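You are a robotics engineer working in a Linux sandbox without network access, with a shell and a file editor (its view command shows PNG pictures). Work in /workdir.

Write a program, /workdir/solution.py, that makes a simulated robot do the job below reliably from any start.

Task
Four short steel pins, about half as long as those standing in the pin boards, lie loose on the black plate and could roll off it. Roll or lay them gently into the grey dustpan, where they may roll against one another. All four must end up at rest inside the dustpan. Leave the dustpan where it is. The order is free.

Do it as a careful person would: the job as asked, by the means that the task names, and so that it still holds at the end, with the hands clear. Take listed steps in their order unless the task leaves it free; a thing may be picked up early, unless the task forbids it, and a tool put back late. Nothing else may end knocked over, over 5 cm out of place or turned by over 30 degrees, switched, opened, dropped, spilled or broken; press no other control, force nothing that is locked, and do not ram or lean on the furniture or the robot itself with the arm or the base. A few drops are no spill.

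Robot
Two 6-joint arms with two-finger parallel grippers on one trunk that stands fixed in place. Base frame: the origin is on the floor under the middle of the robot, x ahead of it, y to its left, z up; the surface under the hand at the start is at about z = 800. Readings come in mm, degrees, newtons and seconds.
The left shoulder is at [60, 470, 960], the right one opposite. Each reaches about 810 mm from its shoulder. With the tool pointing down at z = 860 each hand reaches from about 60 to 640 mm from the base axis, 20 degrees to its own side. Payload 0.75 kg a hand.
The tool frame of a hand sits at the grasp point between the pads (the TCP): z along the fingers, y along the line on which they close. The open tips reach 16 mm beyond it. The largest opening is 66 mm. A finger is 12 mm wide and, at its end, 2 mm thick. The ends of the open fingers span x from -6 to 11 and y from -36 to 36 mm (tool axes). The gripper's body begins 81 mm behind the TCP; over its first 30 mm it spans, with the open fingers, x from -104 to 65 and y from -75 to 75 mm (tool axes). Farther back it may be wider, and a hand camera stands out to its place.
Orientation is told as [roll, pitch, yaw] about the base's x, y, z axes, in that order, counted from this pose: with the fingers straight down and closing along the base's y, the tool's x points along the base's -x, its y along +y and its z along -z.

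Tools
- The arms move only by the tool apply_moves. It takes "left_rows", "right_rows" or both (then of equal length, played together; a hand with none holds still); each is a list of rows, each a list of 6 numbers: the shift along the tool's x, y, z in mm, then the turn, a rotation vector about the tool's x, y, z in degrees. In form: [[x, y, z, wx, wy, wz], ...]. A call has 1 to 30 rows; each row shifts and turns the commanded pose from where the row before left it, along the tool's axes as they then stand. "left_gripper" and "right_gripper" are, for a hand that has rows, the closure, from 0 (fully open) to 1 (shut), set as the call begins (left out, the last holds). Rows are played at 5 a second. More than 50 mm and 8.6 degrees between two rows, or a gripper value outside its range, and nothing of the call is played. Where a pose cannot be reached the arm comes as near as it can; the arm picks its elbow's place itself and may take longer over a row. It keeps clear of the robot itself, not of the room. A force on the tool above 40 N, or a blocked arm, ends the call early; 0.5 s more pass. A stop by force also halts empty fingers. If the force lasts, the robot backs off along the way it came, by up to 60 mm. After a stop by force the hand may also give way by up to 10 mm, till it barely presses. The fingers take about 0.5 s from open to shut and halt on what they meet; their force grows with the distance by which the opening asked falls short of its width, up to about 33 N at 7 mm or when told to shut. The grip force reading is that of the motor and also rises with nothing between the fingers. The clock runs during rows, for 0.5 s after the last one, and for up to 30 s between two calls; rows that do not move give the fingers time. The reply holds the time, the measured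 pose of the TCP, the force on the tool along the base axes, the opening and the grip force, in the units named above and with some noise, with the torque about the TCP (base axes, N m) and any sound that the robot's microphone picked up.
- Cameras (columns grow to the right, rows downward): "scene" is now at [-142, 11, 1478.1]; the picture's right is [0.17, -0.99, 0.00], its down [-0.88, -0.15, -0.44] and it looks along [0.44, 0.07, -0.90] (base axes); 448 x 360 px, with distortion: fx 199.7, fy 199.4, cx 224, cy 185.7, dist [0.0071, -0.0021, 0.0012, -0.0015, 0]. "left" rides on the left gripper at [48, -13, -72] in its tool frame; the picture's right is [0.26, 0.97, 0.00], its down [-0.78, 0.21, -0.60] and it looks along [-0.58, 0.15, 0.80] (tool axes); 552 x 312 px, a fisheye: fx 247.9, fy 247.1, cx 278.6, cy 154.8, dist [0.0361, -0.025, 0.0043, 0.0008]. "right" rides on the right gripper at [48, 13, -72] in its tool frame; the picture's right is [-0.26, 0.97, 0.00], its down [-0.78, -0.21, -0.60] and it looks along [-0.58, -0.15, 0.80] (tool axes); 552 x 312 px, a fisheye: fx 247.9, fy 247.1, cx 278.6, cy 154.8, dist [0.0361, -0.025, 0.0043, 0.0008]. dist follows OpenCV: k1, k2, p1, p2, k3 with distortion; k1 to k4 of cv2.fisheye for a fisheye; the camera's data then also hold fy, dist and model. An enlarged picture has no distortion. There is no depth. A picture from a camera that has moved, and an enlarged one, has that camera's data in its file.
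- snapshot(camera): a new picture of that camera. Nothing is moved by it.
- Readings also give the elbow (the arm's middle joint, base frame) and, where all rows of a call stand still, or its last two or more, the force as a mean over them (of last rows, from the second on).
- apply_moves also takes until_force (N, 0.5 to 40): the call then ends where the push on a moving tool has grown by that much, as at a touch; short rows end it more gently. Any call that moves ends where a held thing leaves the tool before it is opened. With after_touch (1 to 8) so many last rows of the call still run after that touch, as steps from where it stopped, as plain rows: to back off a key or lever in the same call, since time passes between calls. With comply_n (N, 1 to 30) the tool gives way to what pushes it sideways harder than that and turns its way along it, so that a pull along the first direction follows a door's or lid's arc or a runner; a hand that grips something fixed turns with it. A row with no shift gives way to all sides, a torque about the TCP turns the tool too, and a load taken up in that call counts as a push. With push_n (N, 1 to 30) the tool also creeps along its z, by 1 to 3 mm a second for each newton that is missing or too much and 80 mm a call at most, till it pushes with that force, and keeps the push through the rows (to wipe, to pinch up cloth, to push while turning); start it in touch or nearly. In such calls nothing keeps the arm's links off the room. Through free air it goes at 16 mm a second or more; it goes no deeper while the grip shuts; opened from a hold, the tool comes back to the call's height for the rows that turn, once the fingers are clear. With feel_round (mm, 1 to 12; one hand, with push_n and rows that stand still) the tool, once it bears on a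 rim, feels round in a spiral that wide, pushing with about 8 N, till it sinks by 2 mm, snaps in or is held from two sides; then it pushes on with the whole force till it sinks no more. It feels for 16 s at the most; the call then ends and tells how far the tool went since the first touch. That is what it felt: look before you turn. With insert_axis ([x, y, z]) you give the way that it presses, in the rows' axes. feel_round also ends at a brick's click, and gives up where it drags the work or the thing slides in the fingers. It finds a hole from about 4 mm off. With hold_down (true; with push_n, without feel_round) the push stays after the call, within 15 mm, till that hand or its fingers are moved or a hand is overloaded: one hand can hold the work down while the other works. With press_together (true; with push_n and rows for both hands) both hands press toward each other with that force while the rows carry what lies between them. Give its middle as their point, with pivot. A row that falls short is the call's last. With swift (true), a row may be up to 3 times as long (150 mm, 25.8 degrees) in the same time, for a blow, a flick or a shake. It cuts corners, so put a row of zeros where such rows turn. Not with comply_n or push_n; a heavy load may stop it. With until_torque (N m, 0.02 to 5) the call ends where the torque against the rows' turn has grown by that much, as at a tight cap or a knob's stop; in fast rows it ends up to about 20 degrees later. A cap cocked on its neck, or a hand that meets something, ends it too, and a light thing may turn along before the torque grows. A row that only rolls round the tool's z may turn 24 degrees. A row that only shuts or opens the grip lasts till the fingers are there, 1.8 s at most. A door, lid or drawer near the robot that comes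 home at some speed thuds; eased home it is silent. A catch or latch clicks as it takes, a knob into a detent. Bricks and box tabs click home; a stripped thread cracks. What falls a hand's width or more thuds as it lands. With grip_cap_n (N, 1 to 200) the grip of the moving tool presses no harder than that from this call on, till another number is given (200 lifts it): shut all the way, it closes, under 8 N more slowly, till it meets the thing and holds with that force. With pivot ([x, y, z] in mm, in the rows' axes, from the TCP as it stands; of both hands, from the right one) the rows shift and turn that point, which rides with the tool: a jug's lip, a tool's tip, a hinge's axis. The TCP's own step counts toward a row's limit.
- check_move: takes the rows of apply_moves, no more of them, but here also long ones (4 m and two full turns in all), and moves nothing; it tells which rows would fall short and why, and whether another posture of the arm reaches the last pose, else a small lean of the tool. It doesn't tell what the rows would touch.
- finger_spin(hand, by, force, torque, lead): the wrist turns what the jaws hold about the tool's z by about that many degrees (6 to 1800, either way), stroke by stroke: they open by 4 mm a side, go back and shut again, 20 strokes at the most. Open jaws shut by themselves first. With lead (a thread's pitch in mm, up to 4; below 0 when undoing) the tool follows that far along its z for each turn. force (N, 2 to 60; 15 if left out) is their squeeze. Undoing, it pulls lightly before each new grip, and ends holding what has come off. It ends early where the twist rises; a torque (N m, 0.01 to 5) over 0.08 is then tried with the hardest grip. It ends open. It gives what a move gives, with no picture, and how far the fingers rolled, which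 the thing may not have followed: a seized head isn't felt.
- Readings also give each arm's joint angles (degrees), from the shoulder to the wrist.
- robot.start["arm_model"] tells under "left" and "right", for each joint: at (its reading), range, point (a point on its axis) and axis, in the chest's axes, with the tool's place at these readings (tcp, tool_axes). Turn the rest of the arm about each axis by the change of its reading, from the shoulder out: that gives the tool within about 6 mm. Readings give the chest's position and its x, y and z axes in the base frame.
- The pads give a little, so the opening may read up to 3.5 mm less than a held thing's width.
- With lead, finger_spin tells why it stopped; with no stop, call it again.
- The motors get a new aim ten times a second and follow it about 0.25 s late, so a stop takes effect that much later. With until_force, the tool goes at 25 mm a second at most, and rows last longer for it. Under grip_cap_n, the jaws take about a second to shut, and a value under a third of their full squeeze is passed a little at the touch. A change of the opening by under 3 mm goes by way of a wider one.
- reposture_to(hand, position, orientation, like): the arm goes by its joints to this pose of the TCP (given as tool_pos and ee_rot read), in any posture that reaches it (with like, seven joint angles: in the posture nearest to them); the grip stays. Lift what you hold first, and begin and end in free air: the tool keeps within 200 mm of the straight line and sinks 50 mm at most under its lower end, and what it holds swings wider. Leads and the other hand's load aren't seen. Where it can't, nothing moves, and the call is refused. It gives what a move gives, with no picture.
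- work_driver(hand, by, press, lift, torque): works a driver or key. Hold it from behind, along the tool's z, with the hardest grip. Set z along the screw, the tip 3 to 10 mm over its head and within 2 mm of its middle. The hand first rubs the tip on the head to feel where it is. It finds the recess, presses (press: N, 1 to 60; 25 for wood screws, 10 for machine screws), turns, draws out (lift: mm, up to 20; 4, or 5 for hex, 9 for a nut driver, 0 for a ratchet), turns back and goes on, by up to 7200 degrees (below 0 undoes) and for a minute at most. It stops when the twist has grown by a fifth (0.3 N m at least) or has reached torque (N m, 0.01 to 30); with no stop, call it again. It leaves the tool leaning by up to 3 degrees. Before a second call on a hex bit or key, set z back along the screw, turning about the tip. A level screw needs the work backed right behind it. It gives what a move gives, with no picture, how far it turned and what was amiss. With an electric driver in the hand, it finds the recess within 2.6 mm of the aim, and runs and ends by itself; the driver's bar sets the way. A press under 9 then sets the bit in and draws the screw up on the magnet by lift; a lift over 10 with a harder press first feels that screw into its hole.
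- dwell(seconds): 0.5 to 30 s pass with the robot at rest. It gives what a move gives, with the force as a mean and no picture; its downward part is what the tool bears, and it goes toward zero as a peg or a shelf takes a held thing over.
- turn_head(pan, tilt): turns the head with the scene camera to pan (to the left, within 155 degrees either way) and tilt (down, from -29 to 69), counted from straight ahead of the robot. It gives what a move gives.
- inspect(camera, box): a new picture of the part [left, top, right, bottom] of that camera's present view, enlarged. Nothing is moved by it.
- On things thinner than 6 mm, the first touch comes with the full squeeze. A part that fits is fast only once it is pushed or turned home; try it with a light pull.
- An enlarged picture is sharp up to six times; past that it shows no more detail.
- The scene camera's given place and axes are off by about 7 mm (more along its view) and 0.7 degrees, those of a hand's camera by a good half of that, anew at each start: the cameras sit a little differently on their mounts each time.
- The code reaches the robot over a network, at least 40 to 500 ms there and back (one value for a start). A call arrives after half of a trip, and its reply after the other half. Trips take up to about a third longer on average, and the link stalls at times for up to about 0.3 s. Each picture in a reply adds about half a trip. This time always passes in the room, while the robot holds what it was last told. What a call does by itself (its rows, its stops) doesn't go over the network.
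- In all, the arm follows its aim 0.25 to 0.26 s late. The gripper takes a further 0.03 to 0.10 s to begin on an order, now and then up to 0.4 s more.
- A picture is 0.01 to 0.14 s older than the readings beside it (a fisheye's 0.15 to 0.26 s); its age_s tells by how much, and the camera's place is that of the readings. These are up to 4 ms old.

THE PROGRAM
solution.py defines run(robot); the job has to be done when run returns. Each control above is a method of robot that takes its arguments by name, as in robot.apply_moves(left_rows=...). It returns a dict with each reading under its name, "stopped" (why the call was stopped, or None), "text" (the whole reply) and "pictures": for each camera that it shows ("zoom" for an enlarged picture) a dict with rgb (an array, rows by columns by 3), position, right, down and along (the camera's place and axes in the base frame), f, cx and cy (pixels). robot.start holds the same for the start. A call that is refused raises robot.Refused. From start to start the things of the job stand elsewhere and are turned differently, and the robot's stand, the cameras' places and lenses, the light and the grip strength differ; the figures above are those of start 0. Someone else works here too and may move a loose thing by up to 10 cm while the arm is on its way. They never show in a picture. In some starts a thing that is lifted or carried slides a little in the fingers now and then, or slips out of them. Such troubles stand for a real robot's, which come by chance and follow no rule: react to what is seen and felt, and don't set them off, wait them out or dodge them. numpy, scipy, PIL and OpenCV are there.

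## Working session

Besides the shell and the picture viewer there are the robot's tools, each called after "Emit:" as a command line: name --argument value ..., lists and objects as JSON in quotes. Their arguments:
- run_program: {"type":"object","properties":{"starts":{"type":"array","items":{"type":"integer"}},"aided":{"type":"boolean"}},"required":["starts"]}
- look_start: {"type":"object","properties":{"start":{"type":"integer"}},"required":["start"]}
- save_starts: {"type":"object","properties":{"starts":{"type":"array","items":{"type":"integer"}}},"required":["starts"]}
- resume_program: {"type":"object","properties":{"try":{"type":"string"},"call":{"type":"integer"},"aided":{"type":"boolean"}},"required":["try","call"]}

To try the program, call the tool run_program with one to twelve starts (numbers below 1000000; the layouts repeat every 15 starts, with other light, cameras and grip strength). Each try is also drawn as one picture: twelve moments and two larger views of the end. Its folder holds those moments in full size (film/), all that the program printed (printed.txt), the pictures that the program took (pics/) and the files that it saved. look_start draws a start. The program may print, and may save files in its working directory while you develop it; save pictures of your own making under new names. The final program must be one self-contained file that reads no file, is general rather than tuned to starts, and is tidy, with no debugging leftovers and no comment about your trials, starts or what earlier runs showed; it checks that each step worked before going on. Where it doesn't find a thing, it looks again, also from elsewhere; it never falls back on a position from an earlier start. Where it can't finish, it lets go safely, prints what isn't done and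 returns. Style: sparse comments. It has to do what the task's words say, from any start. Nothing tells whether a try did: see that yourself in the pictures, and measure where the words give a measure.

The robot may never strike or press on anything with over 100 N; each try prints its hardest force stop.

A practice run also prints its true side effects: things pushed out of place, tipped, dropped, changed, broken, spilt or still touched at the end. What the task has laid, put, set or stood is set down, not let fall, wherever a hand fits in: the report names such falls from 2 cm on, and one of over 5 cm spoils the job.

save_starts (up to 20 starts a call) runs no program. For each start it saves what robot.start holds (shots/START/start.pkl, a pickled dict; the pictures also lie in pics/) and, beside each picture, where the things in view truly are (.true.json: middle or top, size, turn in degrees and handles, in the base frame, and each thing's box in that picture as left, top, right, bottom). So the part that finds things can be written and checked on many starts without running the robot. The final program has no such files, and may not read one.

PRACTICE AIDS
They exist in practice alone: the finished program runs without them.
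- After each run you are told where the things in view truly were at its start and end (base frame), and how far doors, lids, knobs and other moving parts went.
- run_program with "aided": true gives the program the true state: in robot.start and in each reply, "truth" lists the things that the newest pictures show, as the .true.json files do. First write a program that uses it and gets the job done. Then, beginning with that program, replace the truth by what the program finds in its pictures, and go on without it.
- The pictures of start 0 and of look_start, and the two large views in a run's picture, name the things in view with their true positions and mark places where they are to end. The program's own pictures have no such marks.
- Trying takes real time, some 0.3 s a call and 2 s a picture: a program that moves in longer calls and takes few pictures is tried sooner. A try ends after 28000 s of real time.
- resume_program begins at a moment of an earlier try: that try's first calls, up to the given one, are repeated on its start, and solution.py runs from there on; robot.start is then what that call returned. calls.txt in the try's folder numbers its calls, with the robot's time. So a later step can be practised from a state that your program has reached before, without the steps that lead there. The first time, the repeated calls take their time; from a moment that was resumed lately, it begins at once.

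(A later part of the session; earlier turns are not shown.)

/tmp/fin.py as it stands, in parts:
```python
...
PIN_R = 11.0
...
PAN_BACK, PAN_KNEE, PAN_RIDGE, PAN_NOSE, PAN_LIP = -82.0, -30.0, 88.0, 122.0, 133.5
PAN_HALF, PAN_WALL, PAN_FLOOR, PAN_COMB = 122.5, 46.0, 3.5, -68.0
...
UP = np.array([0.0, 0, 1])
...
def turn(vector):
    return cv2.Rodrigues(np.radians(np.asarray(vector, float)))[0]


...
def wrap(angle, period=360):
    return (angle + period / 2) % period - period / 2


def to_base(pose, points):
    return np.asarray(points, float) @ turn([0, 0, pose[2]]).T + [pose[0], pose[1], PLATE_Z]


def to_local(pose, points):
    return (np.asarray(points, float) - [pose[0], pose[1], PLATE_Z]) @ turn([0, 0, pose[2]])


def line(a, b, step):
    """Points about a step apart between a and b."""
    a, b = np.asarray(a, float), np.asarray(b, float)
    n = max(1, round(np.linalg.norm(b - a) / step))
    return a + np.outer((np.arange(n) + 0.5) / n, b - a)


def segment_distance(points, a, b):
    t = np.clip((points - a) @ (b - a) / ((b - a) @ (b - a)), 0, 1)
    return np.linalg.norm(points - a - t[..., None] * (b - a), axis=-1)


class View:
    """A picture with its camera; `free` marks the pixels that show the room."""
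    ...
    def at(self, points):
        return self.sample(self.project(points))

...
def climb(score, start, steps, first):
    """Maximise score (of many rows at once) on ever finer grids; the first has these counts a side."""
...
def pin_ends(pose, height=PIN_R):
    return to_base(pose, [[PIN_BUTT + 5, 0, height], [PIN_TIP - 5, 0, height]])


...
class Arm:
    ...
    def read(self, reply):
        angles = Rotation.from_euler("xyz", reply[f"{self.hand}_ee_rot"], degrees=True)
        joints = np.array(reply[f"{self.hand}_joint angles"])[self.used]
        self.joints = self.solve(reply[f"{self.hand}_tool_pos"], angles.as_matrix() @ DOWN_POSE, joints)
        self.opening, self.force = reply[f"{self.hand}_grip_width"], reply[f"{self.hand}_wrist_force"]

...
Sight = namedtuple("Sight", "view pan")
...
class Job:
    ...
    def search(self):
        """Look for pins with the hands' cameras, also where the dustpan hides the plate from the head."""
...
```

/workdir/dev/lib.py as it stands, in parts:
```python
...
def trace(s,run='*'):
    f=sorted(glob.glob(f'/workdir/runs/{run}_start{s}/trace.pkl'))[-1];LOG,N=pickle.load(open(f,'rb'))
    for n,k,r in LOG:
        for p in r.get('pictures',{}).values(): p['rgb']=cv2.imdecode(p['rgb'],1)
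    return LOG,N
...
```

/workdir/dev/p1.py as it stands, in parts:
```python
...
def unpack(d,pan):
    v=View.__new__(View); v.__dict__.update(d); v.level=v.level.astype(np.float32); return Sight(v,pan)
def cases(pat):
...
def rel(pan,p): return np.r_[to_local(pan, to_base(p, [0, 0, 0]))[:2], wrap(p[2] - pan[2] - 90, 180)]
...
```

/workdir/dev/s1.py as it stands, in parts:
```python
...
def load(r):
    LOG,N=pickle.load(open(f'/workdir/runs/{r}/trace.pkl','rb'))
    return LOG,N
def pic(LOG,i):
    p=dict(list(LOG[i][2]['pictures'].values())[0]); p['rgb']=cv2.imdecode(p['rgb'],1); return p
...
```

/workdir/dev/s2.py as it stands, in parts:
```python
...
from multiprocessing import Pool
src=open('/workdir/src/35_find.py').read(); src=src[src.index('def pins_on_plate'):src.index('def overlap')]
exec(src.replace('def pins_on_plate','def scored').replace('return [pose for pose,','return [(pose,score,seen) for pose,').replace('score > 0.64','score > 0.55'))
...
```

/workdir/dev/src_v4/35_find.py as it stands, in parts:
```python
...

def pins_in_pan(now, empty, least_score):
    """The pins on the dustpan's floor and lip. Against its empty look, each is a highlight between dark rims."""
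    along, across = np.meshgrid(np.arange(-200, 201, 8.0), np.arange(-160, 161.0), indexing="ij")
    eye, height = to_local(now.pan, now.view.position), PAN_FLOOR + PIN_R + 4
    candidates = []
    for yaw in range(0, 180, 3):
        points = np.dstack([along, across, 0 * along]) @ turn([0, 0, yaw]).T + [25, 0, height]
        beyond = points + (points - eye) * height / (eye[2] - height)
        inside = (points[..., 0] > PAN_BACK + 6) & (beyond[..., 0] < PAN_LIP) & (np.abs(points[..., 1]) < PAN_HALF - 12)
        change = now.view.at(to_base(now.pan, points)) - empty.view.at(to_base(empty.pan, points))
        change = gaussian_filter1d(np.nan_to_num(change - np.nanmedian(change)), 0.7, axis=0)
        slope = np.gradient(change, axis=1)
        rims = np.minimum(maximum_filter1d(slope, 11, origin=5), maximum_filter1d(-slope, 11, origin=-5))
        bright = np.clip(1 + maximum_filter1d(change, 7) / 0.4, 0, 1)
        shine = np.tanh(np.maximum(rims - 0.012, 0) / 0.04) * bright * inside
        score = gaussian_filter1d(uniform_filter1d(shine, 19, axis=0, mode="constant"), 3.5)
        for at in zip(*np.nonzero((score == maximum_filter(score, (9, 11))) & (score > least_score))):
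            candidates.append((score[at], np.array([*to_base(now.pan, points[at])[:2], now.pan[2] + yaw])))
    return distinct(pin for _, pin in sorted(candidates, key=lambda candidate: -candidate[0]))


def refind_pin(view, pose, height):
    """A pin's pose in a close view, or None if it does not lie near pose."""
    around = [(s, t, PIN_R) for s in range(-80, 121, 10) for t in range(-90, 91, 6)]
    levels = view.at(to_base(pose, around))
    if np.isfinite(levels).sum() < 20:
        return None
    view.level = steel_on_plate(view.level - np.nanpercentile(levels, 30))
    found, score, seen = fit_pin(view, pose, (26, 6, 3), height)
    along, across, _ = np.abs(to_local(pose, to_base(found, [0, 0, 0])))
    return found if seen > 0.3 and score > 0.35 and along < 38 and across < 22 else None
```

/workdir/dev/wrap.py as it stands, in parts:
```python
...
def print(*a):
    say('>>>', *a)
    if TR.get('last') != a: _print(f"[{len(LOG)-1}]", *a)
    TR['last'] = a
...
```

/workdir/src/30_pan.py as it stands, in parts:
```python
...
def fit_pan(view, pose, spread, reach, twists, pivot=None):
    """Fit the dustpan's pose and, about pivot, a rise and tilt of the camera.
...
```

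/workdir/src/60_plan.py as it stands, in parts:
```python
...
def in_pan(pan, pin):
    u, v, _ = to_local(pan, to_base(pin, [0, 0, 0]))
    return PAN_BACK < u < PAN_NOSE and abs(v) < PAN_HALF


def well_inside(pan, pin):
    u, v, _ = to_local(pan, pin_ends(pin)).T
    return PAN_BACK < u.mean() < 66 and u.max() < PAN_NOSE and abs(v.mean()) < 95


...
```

View /tmp/q2.png

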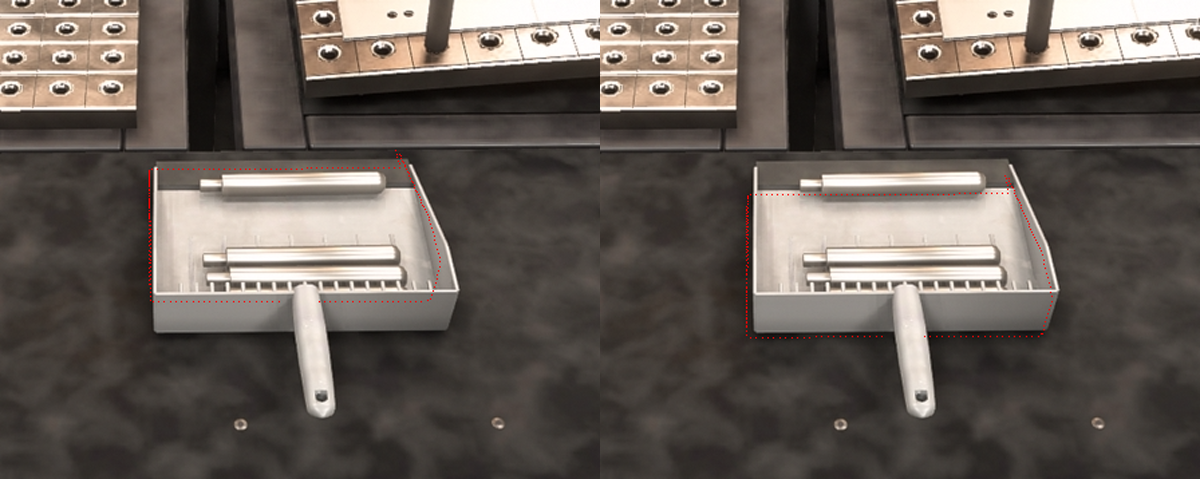

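```bash
cd /workdir; python3 - <<'E'
import glob,re,numpy as np
for f in sorted(glob.glob('/workdir/runs/0[12][0-9]_*/trace.txt')):
    r=f.split('/')[3]
    if r[:3] in('017','020') or int(r[:3])<14: continue
    L=open(f).read().split('\n');car=None
    for i,l in enumerate(L):
        if 'CARRIED' in l: car=l
        if 'PICKED' in l or 'TASK' in l: car=None
        m=re.search(r'touch (-?[\d.]+)',l)
        if m and car and float(m.group(1))>7.5:
            f2=lambda s:' '.join(re.findall(r'in\([^)]*\)',s))
            print(r[:3],r[9:],m.group(1),'| bel',re.search(r'believed \[([^\]]*)\]',car).group(1),'|',f2(car),'\n       at touch',f2(L[i-1]),'| lifted',f2(L[i+1]),'| open',f2(L[i+2]))
E
```

```text
014 10 11.4 | bel 28.4 -2.8 48.1 | in(-1,13,15) in(29,6,45 a0 t85) 
       at touch  | lifted  | open 
014 10 8.0 | bel  11.6 -15.3  61.5 | in(-18,14,14 a-1) in(11,-7,60 a0 t89) 
       at touch  | lifted in(-31,15,14 a-1) in(9,-6,15) | open 
014 11 10.2 | bel 28.6 -1.4 46.8 | in(-1,-9,14) in(28,2,46 a1 t89) 
       at touch  | lifted in(-23,-7,14) in(6,5,15 a-1) | open 
016 14 9.0 | bel 26.3 14.8 56.3 | in(-4,10,15 a1) in(24,11,56 a1) 
       at touch  | lifted  | open in(-26,9,15 a1) in(5,11,15 a1)
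016 14 10.7 | bel  33.5 -14.   53.4 | in(-25,9,14 a1) in(33,5,55 a0 t88) in(5,11,15 a1) 
       at touch  | lifted  | open in(-48,9,14 a1) in(10,5,15 a-1) in(-20,11,15 a-3)
016 17 9.1 | bel 45.3  1.2 58.5 | in(45,5,60 a0 t91) in(-25,1,14) in(14,2,15) 
       at touch  | lifted  | open in(18,4,15) in(-48,1,14) in(-16,2,15)
018 119 8.2 | bel -7.6 14.6 28.9 | in(-10,11,27 a1 t89) 
       at touch  | lifted  | open in(1,11,15 a1)
018 119 11.1 | bel 32.  13.5 57.3 | in(1,11,15 a1) in(29,10,56 a1) 
       at touch  | lifted  | open in(-33,12,14 a1) in(28,12,15 a1)
019 122 12.0 | bel  91.2 -12.5  75.  | in(6,4,15) in(52,-19,15 a1) in(90,-11,75 a-1 t92) in(-49,7,14 a-2) 
       at touch  | lifted  | open in(-22,4,15) in(25,-18,15) in(54,-13,15 a-1) in(-49,7,14 a-2)
019 128 12.3 | bel  91.1 -14.2  58.5 | in(-11,7,15 a4) in(19,-14,15 a1) in(91,-14,57 a0 t89) in(54,-12,15) 
       at touch  | lifted  | open in(-28,6,15 a3) in(5,-13,15 a3) in(52,-13,15 a1) in(27,-10,15 a3)
022 175 9.4 | bel  39.8 -14.3  52.7 | in(38,-4,53 a-7 t89) in(1,8,15) 
       at touch  | lifted  | open in(3,-6,15 a-7) in(-34,10,14 a-3)
023 167 8.2 | bel 60.1  0.4 61.8 | in(30,6,15) in(-51,3,14 a-3) in(59,5,62) in(-25,-12,15) 
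       at touch  | lifted  | open in(-5,7,15) in(-52,3,14 a-3) in(38,6,15) in(-27,-12,15)
023 173 9.2 | bel  84.  -15.1  52.1 | in(-9,2,14 a-2) in(20,-15,15 a-1) in(83,-22,54 a0 t89) in(45,-18,15 a-1) 
       at touch  | lifted  | open in(-55,3,14) in(1,-16,15) in(53,-21,15) in(24,-17,15)
023 179 8.4 | bel 25.5 14.4 54.4 | in(-6,11,15) in(24,12,53 a1) 
       at touch  | lifted  | open in(-44,10,14 a1) in(13,12,15 a1)
023 179 12.3 | bel  85.3 -16.7  52.1 | in(-45,10,14 a1) in(51,-15,15) in(3,13,15 a-2) in(86,-18,51) 
       at touch  | lifted  | open in(-45,10,14 a1) in(26,-14,15 a-1) in(-18,14,15 a-2) in(54,-16,15)
023 182 14.1 | bel 45.2  2.3 61.8 | in(30,-4,15 a1) in(-58,-6,14) in(46,-3,63 a0 t92) in(-26,-7,15) 
       at touch  | lifted  | open in(-12,-5,15 a1) in(-60,-6,14) in(82,-4,15 a1) in(-36,-7,14)
023 188 10.1 | bel  89.8 -16.7  50.3 | in(-3,11,15 a-1) in(31,-35,15 a1) in(90,-38,51 a3 t86) in(54,-30,15 a1) 
       at touch  | lifted  | open in(-66,13,14 a-1) in(-5,-34,15 a2) in(51,-34,15 a3) in(27,-29,15 a2)
```

```bash
cd /workdir; cat > dev/q3.py <<'E'
exec(open('/workdir/dev/p1.py').read().split("if __name__=='__main__':\n    ims")[0])
C=[c for pat in('018_*','023_*') for c in cases(pat) if not (c[0]=='023_start182' and len(c[5])==4)]
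pickle.dump([(r,h,p['rgb'],n.view.__dict__,n.pan,e.view.__dict__,e.pan,tr) for r,h,p,n,e,tr in C],open('/tmp/peeks.pkl','wb'))
print(len(C))
E
python3 dev/q3.py; cat > dev/q4.py <<'E'
exec(open('/workdir/dev/p1.py').read().split("if __name__=='__main__':\n    ims")[0])
C=[(r,h,im,unpack(nd,npan),unpack(ed,epan),tr) for r,h,im,nd,npan,ed,epan,tr in pickle.load(open('/tmp/peeks.pkl','rb'))]
def scored(fn,now,empty,least):
    S=[]
    g=fn.__globals__;old=g['sorted'] if 'sorted' in g else None
    def spy(c,key=None):
        r=__import__('builtins').sorted(c,key=key);S[:]=r;return r
    g['sorted']=spy
    try: P=fn(now,empty,least)
    finally: del g['sorted']
    return [(next(s for s,q in S if q is p),rel(now.pan,p)) for p in P if well_inside(now.pan,p)]
def evaluate(fn,least=0.15,show=True):
    hit=[];false=[];err=[]
    for r,h,im,now,empty,tr in C:
        got=scored(fn,now,empty,least);left=list(tr)
        for s,g in got:
            k=min(range(len(left)),key=lambda k:abs(left[k][0]-g[0]),default=None)
            if k is not None and abs(left[k][0]-g[0])<12: err.append(g[0]-left[k][0]);hit.append((s,r[9:]+h[0],round(left.pop(k)[0])))
            else: false.append((s,r[9:]+h[0],round(g[0])))
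        hit+=[(0,r[9:]+h[0],round(t[0])) for t in left]
    hit.sort();false.sort(reverse=True)
    print('hits',len(hit),'pct',np.percentile([h[0] for h in hit],[1,5,10,25,50])*100,'err',np.percentile(err,[1,10,50,90,99]))
    print(' low',[(round(float(s),2),a,b) for s,a,b in hit[:16]]);print(' false',[(round(float(s),2),a,b) for s,a,b in false[:12]])
if __name__=='__main__': evaluate(pins_in_pan)
E
python3 dev/q4.py
```

```text
164
hits 337 pct [ 0.  33.7 37.4 43.5 53.3] err [-4.4 -0.8  1.2  4.1  8.8]
 low [(0.0, '165l', 52), (0.0, '188r', 54), (0.0, '188r', 54), (0.0, '188r', 54), (0.0, '188r', 54), (0.3, '188r', -5), (0.3, '173r', 26), (0.3, '165l', 33), (0.3, '165l', 2), (0.31, '113r', 31), (0.31, '165l', 33), (0.32, '180l', -2), (0.32, '113r', -33), (0.32, '113r', 31), (0.33, '180l', 6), (0.33, '113r', -33)]
 false [(0.61, '180l', 62), (0.3, '165l', -72), (0.29, '117r', -6), (0.28, '180l', -63), (0.27, '180l', -72), (0.26, '180l', -73), (0.26, '179l', 22), (0.25, '179l', 2), (0.25, '167r', 14), (0.24, '106r', -40), (0.24, '105r', -42), (0.24, '188l', 1)]
```

```bash
cd /workdir; cat > dev/q5.py <<'E'
exec(open('/workdir/dev/s1.py').read().split("if __name__")[0])
import glob
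def pins(T):
    P=[t for t in T if t['name']=='dustpan' and 'top' in t]
    if not P: return None
    pan=np.array([*P[0]['top'][:2],P[0]['yaw']])
    return np.array([to_local(pan,t['centre']) for t in T if t['name'].startswith('short')])
rows=[]
for f in sorted(glob.glob('/workdir/runs/0[12][0-9]_*/trace.pkl')):
    r=f.split('/')[3]
    if r[:3] in('017','020') or int(r[:3])<14: continue
    LOG,N=load(r)
    for i,n in enumerate(N):
        if n['kind']=='touch' and n['holding']:
            c=[m for m in N[:i] if m['kind']=='carried'][-1]
            mid=to_local(c['pan'],c['mid'])
            if abs(mid[0])>110 or abs(mid[1])>100: continue
            a=pins(c['truth']);t=pins(n['truth']);l=pins(N[i+1]['truth']);g=[m for m in N[i:] if m['kind']=='grip']
            if a is None or t is None or l is None or not g or not len(a)==len(t)==len(l): continue
            o=pins(g[0]['truth']);e=pins([m for m in N[i:] if m['kind']=='move'][2]['truth'])
            k=a[:,2].argmax()
            if o is None or e is None or len(o)!=len(a) or len(e)!=len(a): continue
            others=[t[j,0] for j in range(len(t)) if j!=k and abs(t[j,0])<130 and abs(t[j,1])<120]
            m=N[i-1]
            rows.append((r,n['r'],t[k,2],l[k,2],t[k,0],l[k,0],o[k,0],e[k,0],t[k,0]-max(others,default=-99),m['F'][2],m['pose'][2]-m['target'][2],n['stretch'],m['pose'][4],m['pose'][5]))
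A=np.array([x[1:] for x in rows]);print(len(A))
print('touch  z@touch z@lift u@touch u@lift u@open u@later gap Fz lag stretch roll pitch')
for x in sorted(rows,key=lambda x:-x[1])[:24]: print(x[0][:3],x[0][9:],np.array(x[1:]))
print('z at lift',np.percentile(A[:,2],[0,50,90,99,100]),'forward roll',np.sort(A[:,6]-A[:,4])[-8:])
E
python3 dev/q5.py
```

```text
Traceback (most recent call last):
  File "/workdir/dev/q5.py", line 15, in <module>
    c=[m for m in N[:i] if m['kind']=='carried'][-1]
      ~~~~~~~~~~~~~~~~~~~~~~~~~~~~~~~~~~~~~~~~~~^^^^
IndexError: list index out of range
```

```bash
cd /workdir; sed -i "s/if n\['kind'\]=='touch' and n\['holding'\]:/if n['kind']=='touch' and n['holding'] and any(m['kind']=='carried' for m in N[:i]):/" dev/q5.py; python3 dev/q5.py
```

```text
185
touch  z@touch z@lift u@touch u@lift u@open u@later gap Fz lag stretch roll pitch
023 182 [ 14.1  34.   36.   48.   40.   82.   82.   16.    7.9  13.1 538.6 -19.7  27. ]
019 128 [ 12.3  26.   29.   54.2  50.6  51.5  51.5  20.6   5.7  11.3 560.3 -24.6  34.1]
023 179 [ 12.3  27.   27.   58.   54.1  54.   54.   20.3   6.8  11.3 542.2 -25.   33.8]
019 122 [ 12.   32.   32.   56.8  53.8  53.8  53.8  19.1   8.8  11.  524.7 -24.9  33.9]
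014 10 [  11.4   25.    51.     5.9    7.4 -147.6 -146.2   23.1    7.    10.9  554.   -24.7   33.6]
018 119 [ 11.1  29.   30.    8.9   3.8  27.9  27.9  21.1   8.4  10.1 529.8  25.5  19.2]
016 14 [ 10.7  32.   33.    6.4   3.5   9.5   9.5  17.6   8.5   9.7 530.1 -24.7  26.5]
014 11 [ 10.2  24.   15.    4.6   5.6   5.6   5.6  22.    7.6   9.7 539.  -24.9  33.5]
023 188 [ 10.1  26.   27.   55.   52.3  51.   51.   21.1   6.9   9.1 557.7 -24.4  34.4]
022 175 [  9.4  26.   28.    7.6   3.5   2.5   2.5  25.2   7.8   8.4 546.4 -24.6  34. ]
023 173 [  9.2  27.   28.   53.8  48.9  53.4  53.4  23.3   7.1   8.2 557.9 -24.8  34.5]
016 17 [  9.1  30.   31.   23.1  18.1  18.1  18.1  20.    6.9   8.1 520.4 -25.   18.8]
016 14 [  9.   30.   31.    7.9   2.9   4.9   4.9  23.    8.2   8.  527.6  25.1  18.5]
023 179 [  8.4  26.   26.   10.8   2.7  12.8  12.8  25.    7.8   7.4 528.2  25.7  19.5]
018 119 [  8.2  26.   32.   -4.9  -4.2   0.8   0.8  94.1   2.7   7.2 538.9  18.4  18.5]
023 167 [  8.2  28.   28.   46.1  42.1  38.1  38.1  23.    8.5   7.2 522.4 -25.   33.3]
014 10 [  8.   26.   15.   -0.4   8.8   8.8   8.8  25.3   6.8   7.5 545.  -25.   34.1]
016 17 [  6.6  30.   31.    3.   -2.   14.   14.   22.    7.    8.6 517.4 -25.3  10.4]
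014 10 [  6.5  26.   15.   19.6   9.4   9.4  10.4  20.2  10.6   9.5 536.8  19.2  18.6]
023 182 [  6.5  28.   29.   19.   14.   30.   30.   22.    8.4   8.5 516.3 -19.2  26.2]
023 167 [  6.1  22.   24.   32.1  28.1  30.1  30.1  23.3   8.3   8.1 536.4 -12.5  33.8]
018 117 [  6.1  25.   26.    1.1  -2.4  -2.4  -2.4  24.7   7.8   8.1 510.4 -19.2  10. ]
016 23 [  5.9  21.   22.   52.4  48.8  48.8  48.8  28.7   8.4   7.9 556.4 -24.6  33.4]
021 162 [  5.9  25.   24.   19.7  14.9  14.9  14.9  24.4   7.8   7.9 536.7  18.7  27. ]
z at lift [14.  16.  26.  33.5 51. ] forward roll [12.1 12.1 12.1 13.  16.  16.  24.1 42. ]
```

```bash
cd /workdir; cat >> dev/q5.py <<'E'
print('z@touch vs touch:')
for lo,hi in((-9,-5),(-5,-3),(-3,-1),(-1,1),(1,3),(3,5),(5,8),(8,15)):
    a=A[(A[:,0]>=lo)&(A[:,0]<hi)];print(lo,hi,len(a),'z',np.percentile(a[:,1],[0,25,50,75,100]),'gap<30',(a[:,7]<30).sum())
for x in rows:
    if x[2]>19 and x[8]>30: print(x[0][:3],x[0][9:],np.array(x[1:]))
E
python3 dev/q5.py | tail -n +28; grep -n "CARRIED" runs/023_start179/trace.txt | cut -c1-60; grep -A11 "CARRIED believed \[ 85.3" runs/023_start179/trace.txt | cut -c1-200;  grep -A9 "CARRIED believed \[-7.6" runs/018_start119/trace.txt | cut -c1-200
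```

```text
z@touch vs touch:
-9 -5 26 z [14.  15.  15.  16.7 29. ] gap<30 11
-5 -3 51 z [14. 14. 15. 15. 17.] gap<30 19
-3 -1 29 z [14. 14. 15. 15. 19.] gap<30 9
-1 1 25 z [14. 14. 15. 15. 21.] gap<30 7
1 3 8 z [15.  17.2 20.5 21.2 23. ] gap<30 7
3 5 17 z [15. 19. 23. 24. 26.] gap<30 13
5 8 13 z [14. 22. 25. 26. 30.] gap<30 13
8 15 16 z [24. 26. 27. 30. 34.] gap<30 15
014 0 [  4.6  25.   15.   52.2  53.2  53.2  53.2  32.2   8.1   7.6 514.1 -18.8  10.3]
016 12 [  0.2  20.   18.   42.   39.4  43.5  43.5  30.3   8.3   8.2 542.4  18.6  26.8]
016 14 [  2.2  21.   21.   43.2  39.4  40.4  40.4  31.8   6.3   7.2 549.6 -24.8  26.7]
018 113 [  5.   23.   24.   52.9  49.3  50.2  50.2  30.    7.3   7.  561.1 -24.4  33.8]
018 119 [  8.2  26.   32.   -4.9  -4.2   0.8   0.8  94.1   2.7   7.2 538.9  18.4  18.5]
019 125 [ -6.1  29.   29.   26.6  30.2  39.2  39.2  45.3   9.5   7.9 538.6 -18.6  10.2]
019 128 [  3.6  22.   25.   56.9  54.2  54.2  54.2  30.9   7.4   8.6 548.2 -24.4  33.1]
023 179 [  0.9  21.   23.   41.9  38.7  50.8  50.8  31.2   7.3   8.9 547.3 -24.7  26.6]
45:[46 100s] CARRIED believed [-6.2 13.3 32.4] pan[507.  10.
88:[86 185s] CARRIED believed [25.5 14.4 54.4] pan[507.  10.
128:[123 267s] CARRIED believed [ 42.7 -13.7  54.5] pan[507.
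170:[162 348s] CARRIED believed [ 85.3 -16.7  52.1] pan[507.
[162 348s] CARRIED believed [ 85.3 -16.7  52.1] pan[507.  10.  -6.] in(-45,10,14 a1) in(51,-15,15) in(3,13,15 a-2) in(86,-18,51)
[163 351s]    move r [580.1 -17.7 841.1  84.9 -24.   32.9] err [ 0.5 -0.   0.7  0.2 -0.1 -0.1] F7 Fz3 w20.8 
[164 354s]    move r [551.2 -15.1 835.1  84.9 -24.   32.9] err [ 1.7 -0.8  6.7 -0.4 -0.6  0.8] F26 Fz-4 w20.8 
[165 355s]    move r [551.2 -15.1 833.1  84.9 -24.   32.9] err [ 1.9 -0.8  8.4 -0.7 -0.9  0.9] F9 Fz5 w20.8 
[166 356s]    move r [551.2 -15.1 830.1  84.9 -24.   32.9] err [ 2.1 -0.7 11.3 -0.6 -1.   0.9] F15 Fz7 w20.8 
[166 356s]    touch 12.3
[167 358s]    move r [551.2 -15.1 845.4  84.9 -24.   32.9] err [-1.6 -1.2 -3.5 -0.2  0.4 -0. ] F11 Fz-11 w20.8 
[168 360s]    grip 29.0 28.6 pan[507.  10.  -6.] in(-45,10,14 a1) in(26,-14,15 a-1) in(-18,14,15 a-2) in(54,-16,15)
[169 362s]    move r [517.7 -56.8 910.   84.7 -24.3  32.9] err [-1.4  0.1  0.5  0.  -0.   0.4] F23 Fz-4 w28.6 
[170 367s]    move r [ 190. -430. 1060.    0.    0.    0.] err [0.9 0.7 0.8 0.1 0.8 0.6] F11 Fz5 w28.6 
[174 374s]    move l [483.5  66.3 897.7 -95.1  12.3  26.6] err [-8.2 -5.4 -3.  -0.6 -0.8 -0.3] F23 Fz-1 w29.0 
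[175 376s]    move l [483.5  66.3 897.7 -95.1  12.3  26.6] err [-1.   0.1 -1.5 -0.2 -0.4 -0.2] F9 Fz-5 w29.0 
[46 101s] CARRIED believed [-7.6 14.6 28.9] pan[507.  10.  -6.] in(-10,11,27 a1 t89) (355,-250,11) (356,330,11) (355,-330,11)
[47 103s]    move l [497.5  32.2 840.2 -95.8  18.   17.7] err [-1.7  0.  -0.5 -0.2 -0.4 -0.4] F12 Fz-8 w20.9 
[48 104s]    move l [497.5  32.2 832.2 -95.8  18.   17.7] err [ 2.5 -3.1  8.9  0.5  0.7  1. ] F7 Fz4 w20.9 
[49 106s]    move l [497.5  32.2 829.2 -95.8  18.   17.7] err [ 2.7 -2.3  7.2  0.3  0.4  0.8] F3 Fz3 w20.9 
[49 106s]    touch 8.2
[50 107s]    move l [497.5  32.2 840.4 -95.8  18.   17.7] err [3.1 0.1 1.9 0.5 0.1 0.5] F10 Fz-10 w20.9 
[51 109s]    grip 29.0 29.3 pan[507.  10.  -6.] in(1,11,15 a1) (355,-250,11) (356,330,11) (355,-330,11)
[52 111s]    move l [483.   54.8 910.  -95.3  18.5  18.7] err [-0.5  0.1  1.7 -0.2  0.2 -0.2] F10 Fz-5 w29.3 
[53 116s]    move l [ 190.  430. 1060.    0.    0.    0.] err [ 0.7 -0.8 -1.7 -0.1 -0.9  0.8] F13 Fz7 w29.3 
[57 125s]    move l [485.1  80.  902.8 -95.5  12.   26.8] err [-6.5 -2.4 -3.8 -0.4 -0.7 -0.8] F22 Fz-2 w29.3 
```

```bash
cd /workdir; cat > dev/q6.py <<'E'
exec(open('/workdir/dev/q4.py').read().split("if __name__=='__main__': evaluate")[0])
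def rect(s):
    u,v=np.meshgrid(np.arange(-100,140,0.5),np.arange(-130,130,1.),indexing='xy');return s.view.at(to_base(s.pan,np.dstack([u,v,0*u+18.5])))
rows=[]
for key,n in(('180l',4),('165l',4),('188r',3),('165l',1)):
    r,h,im,now,empty,tr=[c for c in C if c[0][9:]+c[1][0]==key and len(c[5])==n][-1]
    a,b=rect(now),rect(empty);g=lambda x,lo,hi:cv2.cvtColor(np.nan_to_num(np.clip((x-lo)/(hi-lo),0,1)*255).astype(np.uint8),cv2.COLOR_GRAY2BGR)
    o=[g(a,3.5,5.6),g(b,3.5,5.6),g(a-b,-0.8,0.4)]
    for t in tr: cv2.circle(o[2],(int((t[0]+100)*2),8),4,(0,255,0),-1)
    rows.append(np.hstack(o));print(key,[round(t[0]) for t in tr],[(round(float(s),2),round(p[0])) for s,p in scored(pins_in_pan,now,empty,.25)])
cv2.imwrite('/tmp/q6.png',np.vstack(rows))
E
python3 dev/q6.py
```

```text
180l [-68, -42, -18, 44] [(0.61, 62), (0.6, 44), (0.6, -68), (0.57, -20), (0.45, -45)]
165l [-55, -20, 15, 52] [(0.69, -53), (0.4, -13), (0.37, 16), (0.3, -72)]
188r [-3, 31, 54] [(0.74, 1), (0.42, 39)]
165l [2] [(0.3, 3)]
```

View /tmp/q6.png

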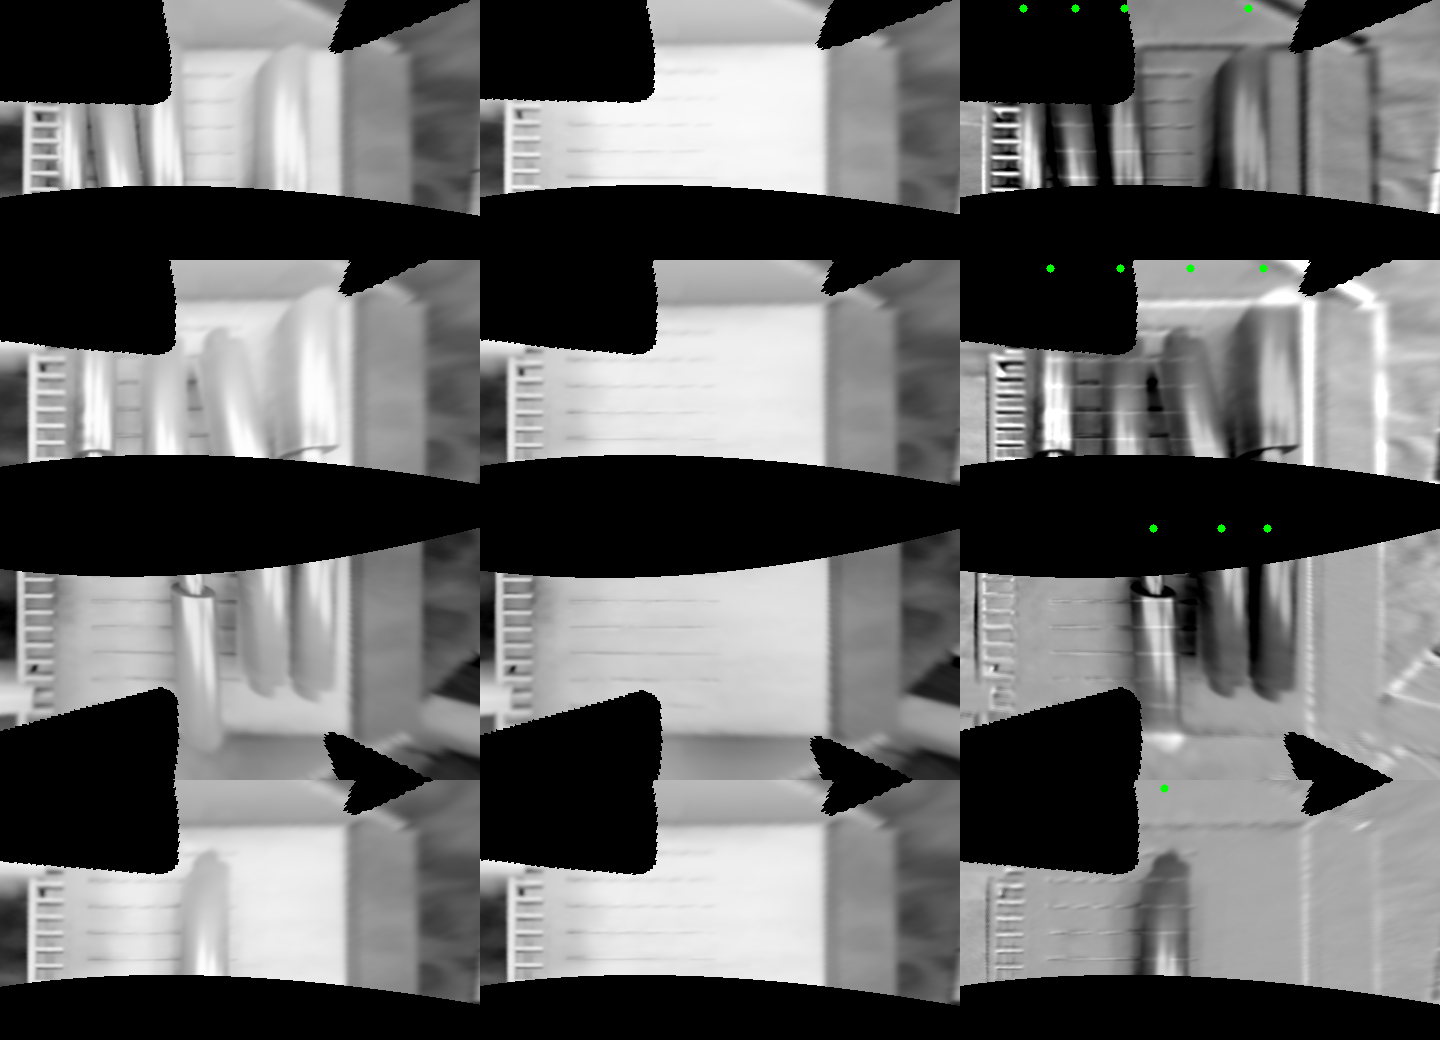

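```bash
cd /workdir; cat > dev/q7.py <<'E'
exec(open('/workdir/dev/q4.py').read().split("if __name__=='__main__': evaluate")[0])
def align(now, empty):
    u,v=np.meshgrid(np.arange(PAN_BACK, PAN_LIP + 5, 2.0), np.arange(-PAN_HALF, PAN_HALF, 6.0),indexing='ij')
    floor=np.dstack([u,v,0*u+PAN_FLOOR])
    seen=now.view.at(to_base(now.pan,floor))
    def likeness(pose):
        change=seen-empty.view.at(to_base(pose,floor))
        return -np.nanmean(np.minimum(np.abs(np.diff(change,axis=0)),0.1))-0.5*np.nanmean(np.minimum(np.abs(np.diff(change,axis=1)),0.1))
    return climb(lambda poses:100*np.array([likeness(p) for p in poses]),empty.pan,(2,2,1),(2,2,1))
t0=time.time() if 'time' in globals() else 0
import time;t0=time.time();D=[]
for i,(r,h,im,now,empty,tr) in enumerate(C):
    p=align(now,empty);D.append(p-empty.pan);C[i]=(r,h,im,now,Sight(empty.view,p),tr)
print((time.time()-t0)/len(C),np.percentile(np.abs(D),[50,90,100],axis=0))
evaluate(pins_in_pan)
E
python3 dev/q7.py
```

```text
0.168729857700627 [[0.2 0.5 0. ]
 [0.9 1.2 0.1]
 [3.8 6.2 0.4]]
hits 337 pct [30.1 33.9 38.  43.7 53.3] err [-4.6 -0.9  1.4  4.7  9.3]
 low [(0.0, '188r', 54), (0.29, '113r', 31), (0.29, '188r', -5), (0.3, '173r', 26), (0.3, '165l', 33), (0.31, '113r', 31), (0.31, '180l', -2), (0.31, '165l', 2), (0.31, '165l', 33), (0.32, '113r', 31), (0.33, '113r', -33), (0.33, '165l', 15), (0.33, '180l', 6), (0.33, '173r', 1), (0.34, '105l', 0), (0.34, '113r', -33)]
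 false [(0.54, '165l', -70), (0.28, '117r', -6), (0.26, '117l', -21), (0.26, '179l', 22), (0.25, '179l', 2), (0.25, '167r', 15), (0.24, '105r', -42), (0.24, '105r', -42), (0.24, '106r', -40), (0.24, '105r', -42), (0.23, '117l', -39), (0.23, '179l', -74)]
```

```bash
cd /workdir; cat > dev/q8.py <<'E'
exec(open('/workdir/dev/p1.py').read().split("if __name__=='__main__':\n    ims")[0])
out=[]
for f in sorted(glob.glob('/workdir/runs/0[12][0-9]_*/trace.pkl')):
    r=f.split('/')[3]
    if r[:3] in('017','020') or int(r[:3])<14: continue
    LOG,N=load(r);empty=None;prev=None
    for n in N:
        if n['kind']!='survey': continue
        k=max(i for i in range(n['call']+1) if LOG[i][0]=='inspect');T=LOG[k][2]['truth']
        P=[t for t in T if t['name']=='dustpan' and 'top' in t][0]; pan=np.array([*P['top'][:2],P['yaw']])
        v=View(pic(LOG,k));sh=n['shift'] if n['shift'] is not None else 0
        fit,share,count=fit_pan(v,n['pan'] if prev is None else prev,np.array([30, 30, 10, 8, 0.5, 0.5]), 25, range(-6, 7, 3))
        if prev is not None and (share<0.88 or np.abs(fit[:2]-prev[:2]).max()>4): print(r,k,(fit[:3]-prev),round(share,2),count)
        prev=fit[:3];v.position+=fit[3]*UP;v.axes=turn([*fit[4:],0])@v.axes;v.level=v.level.astype(np.float16)
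        if empty is None: empty=(v.__dict__,prev);continue
        T=[t for t in T if t['name'].startswith('short')]
        if len(T)<4: T=max((([t for t in LOG[i][2].get('truth',[]) if t['name'].startswith('short')]) for i in range(k-4,k+1)),key=len)
        tr=sorted([np.r_[to_local(pan,t['centre'])[:2],wrap(t['yaw']-pan[2],180)] for t in T if in_pan(pan,[*t['centre'][:2],0])],key=lambda t:t[0])
        out.append((r,'head',None,v.__dict__,prev,*empty,tr))
pickle.dump(out,open('/tmp/heads.pkl','wb'));print(len(out))
E
time python3 dev/q8.py
```

```text
023_start182 225 [-2.5 -0.8  0. ] 0.84 187
340
real	0m19.453s
user	0m17.327s
sys	0m1.798s
```

```bash
cd /workdir; cat > dev/q9.py <<'E'
exec(open('/workdir/dev/q7.py').read().split("t0=time.time() if")[0])
import sys
mode=sys.argv[1];al=int(sys.argv[2]);thr=float(sys.argv[3])
if mode=='head':
    C=[(r,h,im,unpack(nd,npan),unpack(ed,epan),tr) for r,h,im,nd,npan,ed,epan,tr in pickle.load(open('/tmp/heads.pkl','rb')) if len(tr)]
    def vis(now,t):
        e=to_local(now.pan,now.view.position);return t[0]+(e[0]-t[0])*31.5/(e[2]-14.5)>PAN_COMB+8
if al: C=[(r,h,im,now,Sight(empty.view,align(now,empty)),tr) for r,h,im,now,empty,tr in C]
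def overlap(pin, other):
    gaps = segment_distance(line(*pin_ends(pin), 10), *pin_ends(other))
    return gaps.min() < PIN_R or np.median(gaps) < thr
hit=[];false=[];hid=[];sp=[]
for r,h,im,now,empty,tr in C:
    got=scored(pins_in_pan,now,empty,0.2);left=[t for t in tr if t[0]<66];m=[]
    for s,g in got:
        k=min(range(len(left)),key=lambda k:abs(left[k][0]-g[0]),default=None)
        if k is not None and abs(left[k][0]-g[0])<12: t=left.pop(k);m.append((t[0],g[0]));(hit if mode!='head' or vis(now,t) else hid).append((s,r[9:]+h[0],round(t[0])))
        else: false.append((s,r[9:]+h[0],round(g[0])))
    for t in left: (hit if mode!='head' or vis(now,t) else hid).append((0,r[9:]+h[0],round(t[0])))
    m.sort();sp+=[b[1]-a[1] for a,b in zip(m,m[1:]) if b[0]-a[0]<26]
hit.sort();false.sort(reverse=True);f=lambda L,n:' '.join(f'{s:.2f}:{a}:{b}' for s,a,b in L[:n])
print(sys.argv[1:],len(hit),'low',f(hit,12),'\n   false',f(false,8),'\n   spacing',np.sort(sp)[:8],'hidden',len(hid),sum(h[0]>.5 for h in hid))
E
nproc; for a in "head 0 17" "head 1 17" "head 1 19" "hand 1 17" "hand 1 19"; do OMP_NUM_THREADS=1 python3 dev/q9.py $a > "/tmp/q9_${a// /_}.txt" 2>&1 & done; wait; cat /tmp/q9_*.txt
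```

```text
2
['hand', '1', '17'] 337 low 0.00:188r:54 0.29:113r:31 0.29:188r:-5 0.30:173r:26 0.30:165l:33 0.31:113r:31 0.31:180l:-2 0.31:165l:2 0.31:165l:33 0.32:113r:31 0.33:113r:-33 0.33:165l:15 
   false 0.54:165l:-70 0.28:117r:-6 0.26:117l:-21 0.26:179l:22 0.25:179l:2 0.25:167r:15 0.24:105r:-42 0.24:105r:-42 
   spacing [19.9 21.  21.6 21.7 21.8 21.8 21.9 22. ] hidden 0 0
['hand', '1', '19'] 337 low 0.00:188r:54 0.29:113r:31 0.29:188r:-5 0.30:173r:26 0.30:165l:33 0.31:113r:31 0.31:180l:-2 0.31:165l:2 0.31:165l:33 0.32:113r:31 0.33:113r:-33 0.33:165l:15 
   false 0.54:165l:-71 0.26:117l:-21 0.25:179l:2 0.25:179l:22 0.25:167r:15 0.24:105r:-42 0.24:105r:-42 0.24:106r:-40 
   spacing [19.9 21.  21.6 21.7 21.8 21.8 21.9 22. ] hidden 0 0
['head', '0', '17'] 548 low 0.62:175h:39 0.63:11h:48 0.63:7h:37 0.64:127h:51 0.64:127h:35 0.65:123h:39 0.65:127h:35 0.65:127h:42 0.65:127h:42 0.65:127h:42 0.66:3h:46 0.66:182h:30 
   false 0.44:163h:-35 0.40:4h:-31 0.40:4h:-31 0.40:4h:-31 0.39:163h:-34 0.39:4h:-31 0.39:106h:-34 0.38:7h:11 
   spacing [20.2 20.6 21.  21.  21.  21.  21.2 21.4] hidden 104 54
['head', '1', '17'] 548 low 0.62:175h:39 0.63:11h:48 0.63:7h:37 0.64:127h:51 0.64:127h:35 0.65:123h:39 0.65:127h:35 0.65:127h:42 0.65:127h:42 0.65:127h:42 0.66:3h:46 0.66:182h:30 
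   false 0.44:163h:-35 0.40:4h:-31 0.40:4h:-31 0.40:4h:-31 0.39:163h:-34 0.39:4h:-31 0.39:106h:-34 0.38:7h:11 
   spacing [20.2 20.6 21.  21.  21.  21.  21.2 21.4] hidden 104 54
['head', '1', '19'] 548 low 0.62:175h:39 0.63:11h:48 0.63:7h:37 0.64:127h:51 0.64:127h:35 0.65:123h:39 0.65:127h:35 0.65:127h:42 0.65:127h:42 0.65:127h:42 0.66:3h:46 0.66:182h:30 
   false 0.39:163h:-34 0.31:9h:8 0.28:165h:-35 0.28:120h:4 0.25:107h:9 0.25:177h:-23 0.24:167h:-30 0.24:123h:-15 
   spacing [20.2 20.6 21.  21.  21.  21.  21.2 21.4] hidden 104 54
```

```bash
cd /workdir; cat > dev/q10.py <<'E'
exec(open('/workdir/dev/q7.py').read().split("t0=time.time() if")[0])
import sys,inspect
def overlap(pin, other):
    gaps = segment_distance(line(*pin_ends(pin), 10), *pin_ends(other))
    return gaps.min() < PIN_R or np.median(gaps) < 19
src=open('/workdir/src/35_find.py').read();src=src[src.index('def pins_in_pan'):src.index('def refind_pin')]
C=[c for c in C if abs(wrap(c[3].pan[2]))<40]
rng=np.random.default_rng(0)
for margin in (None,0,3,6):
    s=src
    if margin is not None: s=s.replace("        change = now.view.at",f"        inside &= (points + (eye - points) * (PAN_WALL - height) / (eye[2] - height))[..., 0] > PAN_COMB + {margin}\n        change = now.view.at")
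    exec(s);hit=[];false=[];rng=np.random.default_rng(0)
    for r,h,im,now,empty,tr in C:
        empty=Sight(empty.view,empty.pan+np.r_[rng.normal(0,1.2,2),0])
        got=[g for g in scored(pins_in_pan,now,empty,0.15) if g[1][0]<-20];left=list(tr)
        for sc,g in got:
            k=min(range(len(left)),key=lambda k:abs(left[k][0]-g[0]),default=None)
            if k is not None and abs(left[k][0]-g[0])<12: hit.append((sc,r[9:]+h[0],round(left.pop(k)[0])))
            else: false.append((sc,r[9:]+h[0],round(g[0])))
        hit+=[(0,r[9:]+h[0],round(t[0])) for t in left if t[0]<-35]
    hit.sort();false.sort(reverse=True);f=lambda L,n:' '.join(f'{s:.2f}:{a}:{b}' for s,a,b in L[:n])
    print(margin,len(hit),'low',f(hit,9),'\n   false',f(false,8),flush=True)
E
python3 dev/q10.py
```

```text
None 100 low 0.33:113r:-33 0.34:113r:-33 0.36:180l:-41 0.37:113r:-33 0.37:182r:-58 0.38:113r:-33 0.38:167r:-25 0.38:182r:-26 0.38:179l:-18 
   false 0.45:165l:-72 0.41:165l:-71 0.40:167r:-72 0.39:167r:-68 0.37:188l:-71 0.37:188l:-71 0.35:188l:-70 0.35:177l:-69
0 100 low 0.31:188l:-67 0.33:113r:-33 0.34:113r:-33 0.36:180l:-41 0.37:113r:-33 0.37:182r:-58 0.38:113r:-33 0.38:167r:-25 0.38:182r:-26 
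   false 0.38:167r:-68 0.35:167r:-73 0.35:177l:-69 0.28:180r:-71 0.26:179l:-31 0.26:117l:-40 0.26:179r:-66 0.26:179l:-70
3 100 low 0.16:188l:-67 0.33:113r:-33 0.34:113r:-33 0.36:180l:-41 0.37:117r:-68 0.37:113r:-33 0.37:182r:-58 0.38:113r:-33 0.38:117r:-68 
   false 0.35:177l:-69 0.33:167r:-66 0.26:179l:-31 0.26:117l:-40 0.25:105r:-40 0.25:105r:-42 0.25:105r:-42 0.25:117l:-39
6 100 low 0.00:188l:-67 0.25:180l:-68 0.26:173l:-61 0.26:180l:-68 0.27:180l:-68 0.31:117r:-68 0.32:117r:-68 0.33:113r:-33 0.34:113r:-33 
   false 0.33:177l:-68 0.26:179l:-31 0.26:117l:-40 0.25:105r:-40 0.25:105r:-42 0.25:105r:-42 0.25:117l:-39 0.23:165l:-27
```

```bash
cd /workdir; cat > dev/q11.py <<'E'
exec(open('/workdir/dev/q7.py').read().split("t0=time.time() if")[0])
from scipy.ndimage import minimum_filter1d
import sys
def overlap(pin, other):
    gaps = segment_distance(line(*pin_ends(pin), 10), *pin_ends(other))
    return gaps.min() < PIN_R or np.median(gaps) < 19
src=open('/workdir/src/35_find.py').read();src=src[src.index('def pins_in_pan'):src.index('def refind_pin')]
C=[c for c in C if abs(wrap(c[3].pan[2]))<40]
for w in map(int,sys.argv[1:]):
    a=src.index("        change = now.view.at");b=src.index("        slope =")
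    s=src[:a]+f'''        after, before = (sight.view.at(to_base(sight.pan, points)) for sight in (now, empty))
        after -= np.nanmedian(after - before)
        change = after - np.clip(after, minimum_filter1d(before, {w}), maximum_filter1d(before, {w}))
        change = gaussian_filter1d(np.nan_to_num(change), 0.7, axis=0)
'''+src[b:]
    exec(s);hit=[];false=[];rng=np.random.default_rng(0);ff=[]
    for r,h,im,now,empty,tr in C:
        empty=Sight(empty.view,empty.pan+np.r_[rng.normal(0,1.2,2),0])
        got=scored(pins_in_pan,now,empty,0.15);left=list(tr)
        for sc,g in got:
            k=min(range(len(left)),key=lambda k:abs(left[k][0]-g[0]),default=None)
            if k is not None and abs(left[k][0]-g[0])<12:
                t=left.pop(k)
                if t[0]<-25: hit.append((sc,r[9:]+h[0],round(t[0])))
            else: (false if g[0]<-20 else ff).append((sc,r[9:]+h[0],round(g[0])))
        hit+=[(0,r[9:]+h[0],round(t[0])) for t in left if t[0]<-25]
    hit.sort();false.sort(reverse=True);ff.sort(reverse=True);f=lambda L,n:' '.join(f'{s:.2f}:{a}:{b}' for s,a,b in L[:n])
    print(w,len(hit),'low',f(hit,9),'\n   false',f(false,8),'\n   front',f(ff,4),flush=True)
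E
OMP_NUM_THREADS=1 python3 dev/q11.py 3 7 > /tmp/a.txt & OMP_NUM_THREADS=1 python3 dev/q11.py 5 9; wait; cat /tmp/a.txt
```

```text
5 93 low 0.33:113r:-33 0.34:113r:-33 0.35:182r:-58 0.36:113r:-33 0.37:113r:-33 0.37:180r:-39 0.37:167r:-25 0.38:182r:-26 0.38:180l:-41 
   false 0.49:165l:-72 0.31:188l:-71 0.29:177r:-72 0.29:188l:-72 0.29:173l:-71 0.28:188l:-69 0.27:105r:-42 0.26:105r:-42 
   front 0.60:180l:62 0.28:165l:33 0.28:167r:15 0.27:179l:2
9 93 low 0.32:113r:-33 0.34:113r:-33 0.34:113r:-33 0.35:182r:-58 0.36:113r:-34 0.37:117r:-68 0.37:180r:-39 0.37:167r:-25 0.37:167r:-25 
   false 0.30:105l:-42 0.29:105r:-43 0.28:105r:-42 0.28:117l:-39 0.28:177r:-71 0.27:177r:-71 0.27:167r:-69 0.27:117l:-39 
   front 0.29:179l:22 0.28:179l:2 0.28:167r:14 0.21:167r:-2
3 93 low 0.33:113r:-33 0.34:113r:-33 0.35:182r:-58 0.36:113r:-33 0.37:180l:-41 0.37:113r:-33 0.38:182r:-26 0.38:180r:-39 0.38:167r:-25 
   false 0.46:165l:-72 0.36:167r:-68 0.36:188l:-71 0.35:188l:-72 0.35:167r:-71 0.33:113l:-69 0.31:165l:-71 0.31:188l:-69 
   front 0.61:180l:62 0.27:167r:15 0.27:179l:22 0.26:179l:2
7 93 low 0.33:113r:-33 0.34:113r:-33 0.35:182r:-58 0.35:113r:-33 0.36:113r:-33 0.37:167r:-25 0.37:167r:-25 0.37:180r:-39 0.37:117r:-68 
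   false 0.49:165l:-72 0.30:177r:-72 0.28:105r:-43 0.28:117l:-40 0.27:167r:-69 0.27:188l:-70 0.27:105r:-42 0.27:173l:-71 
   front 0.28:167r:15 0.28:179l:2 0.28:179l:22 0.22:177l:-13
```

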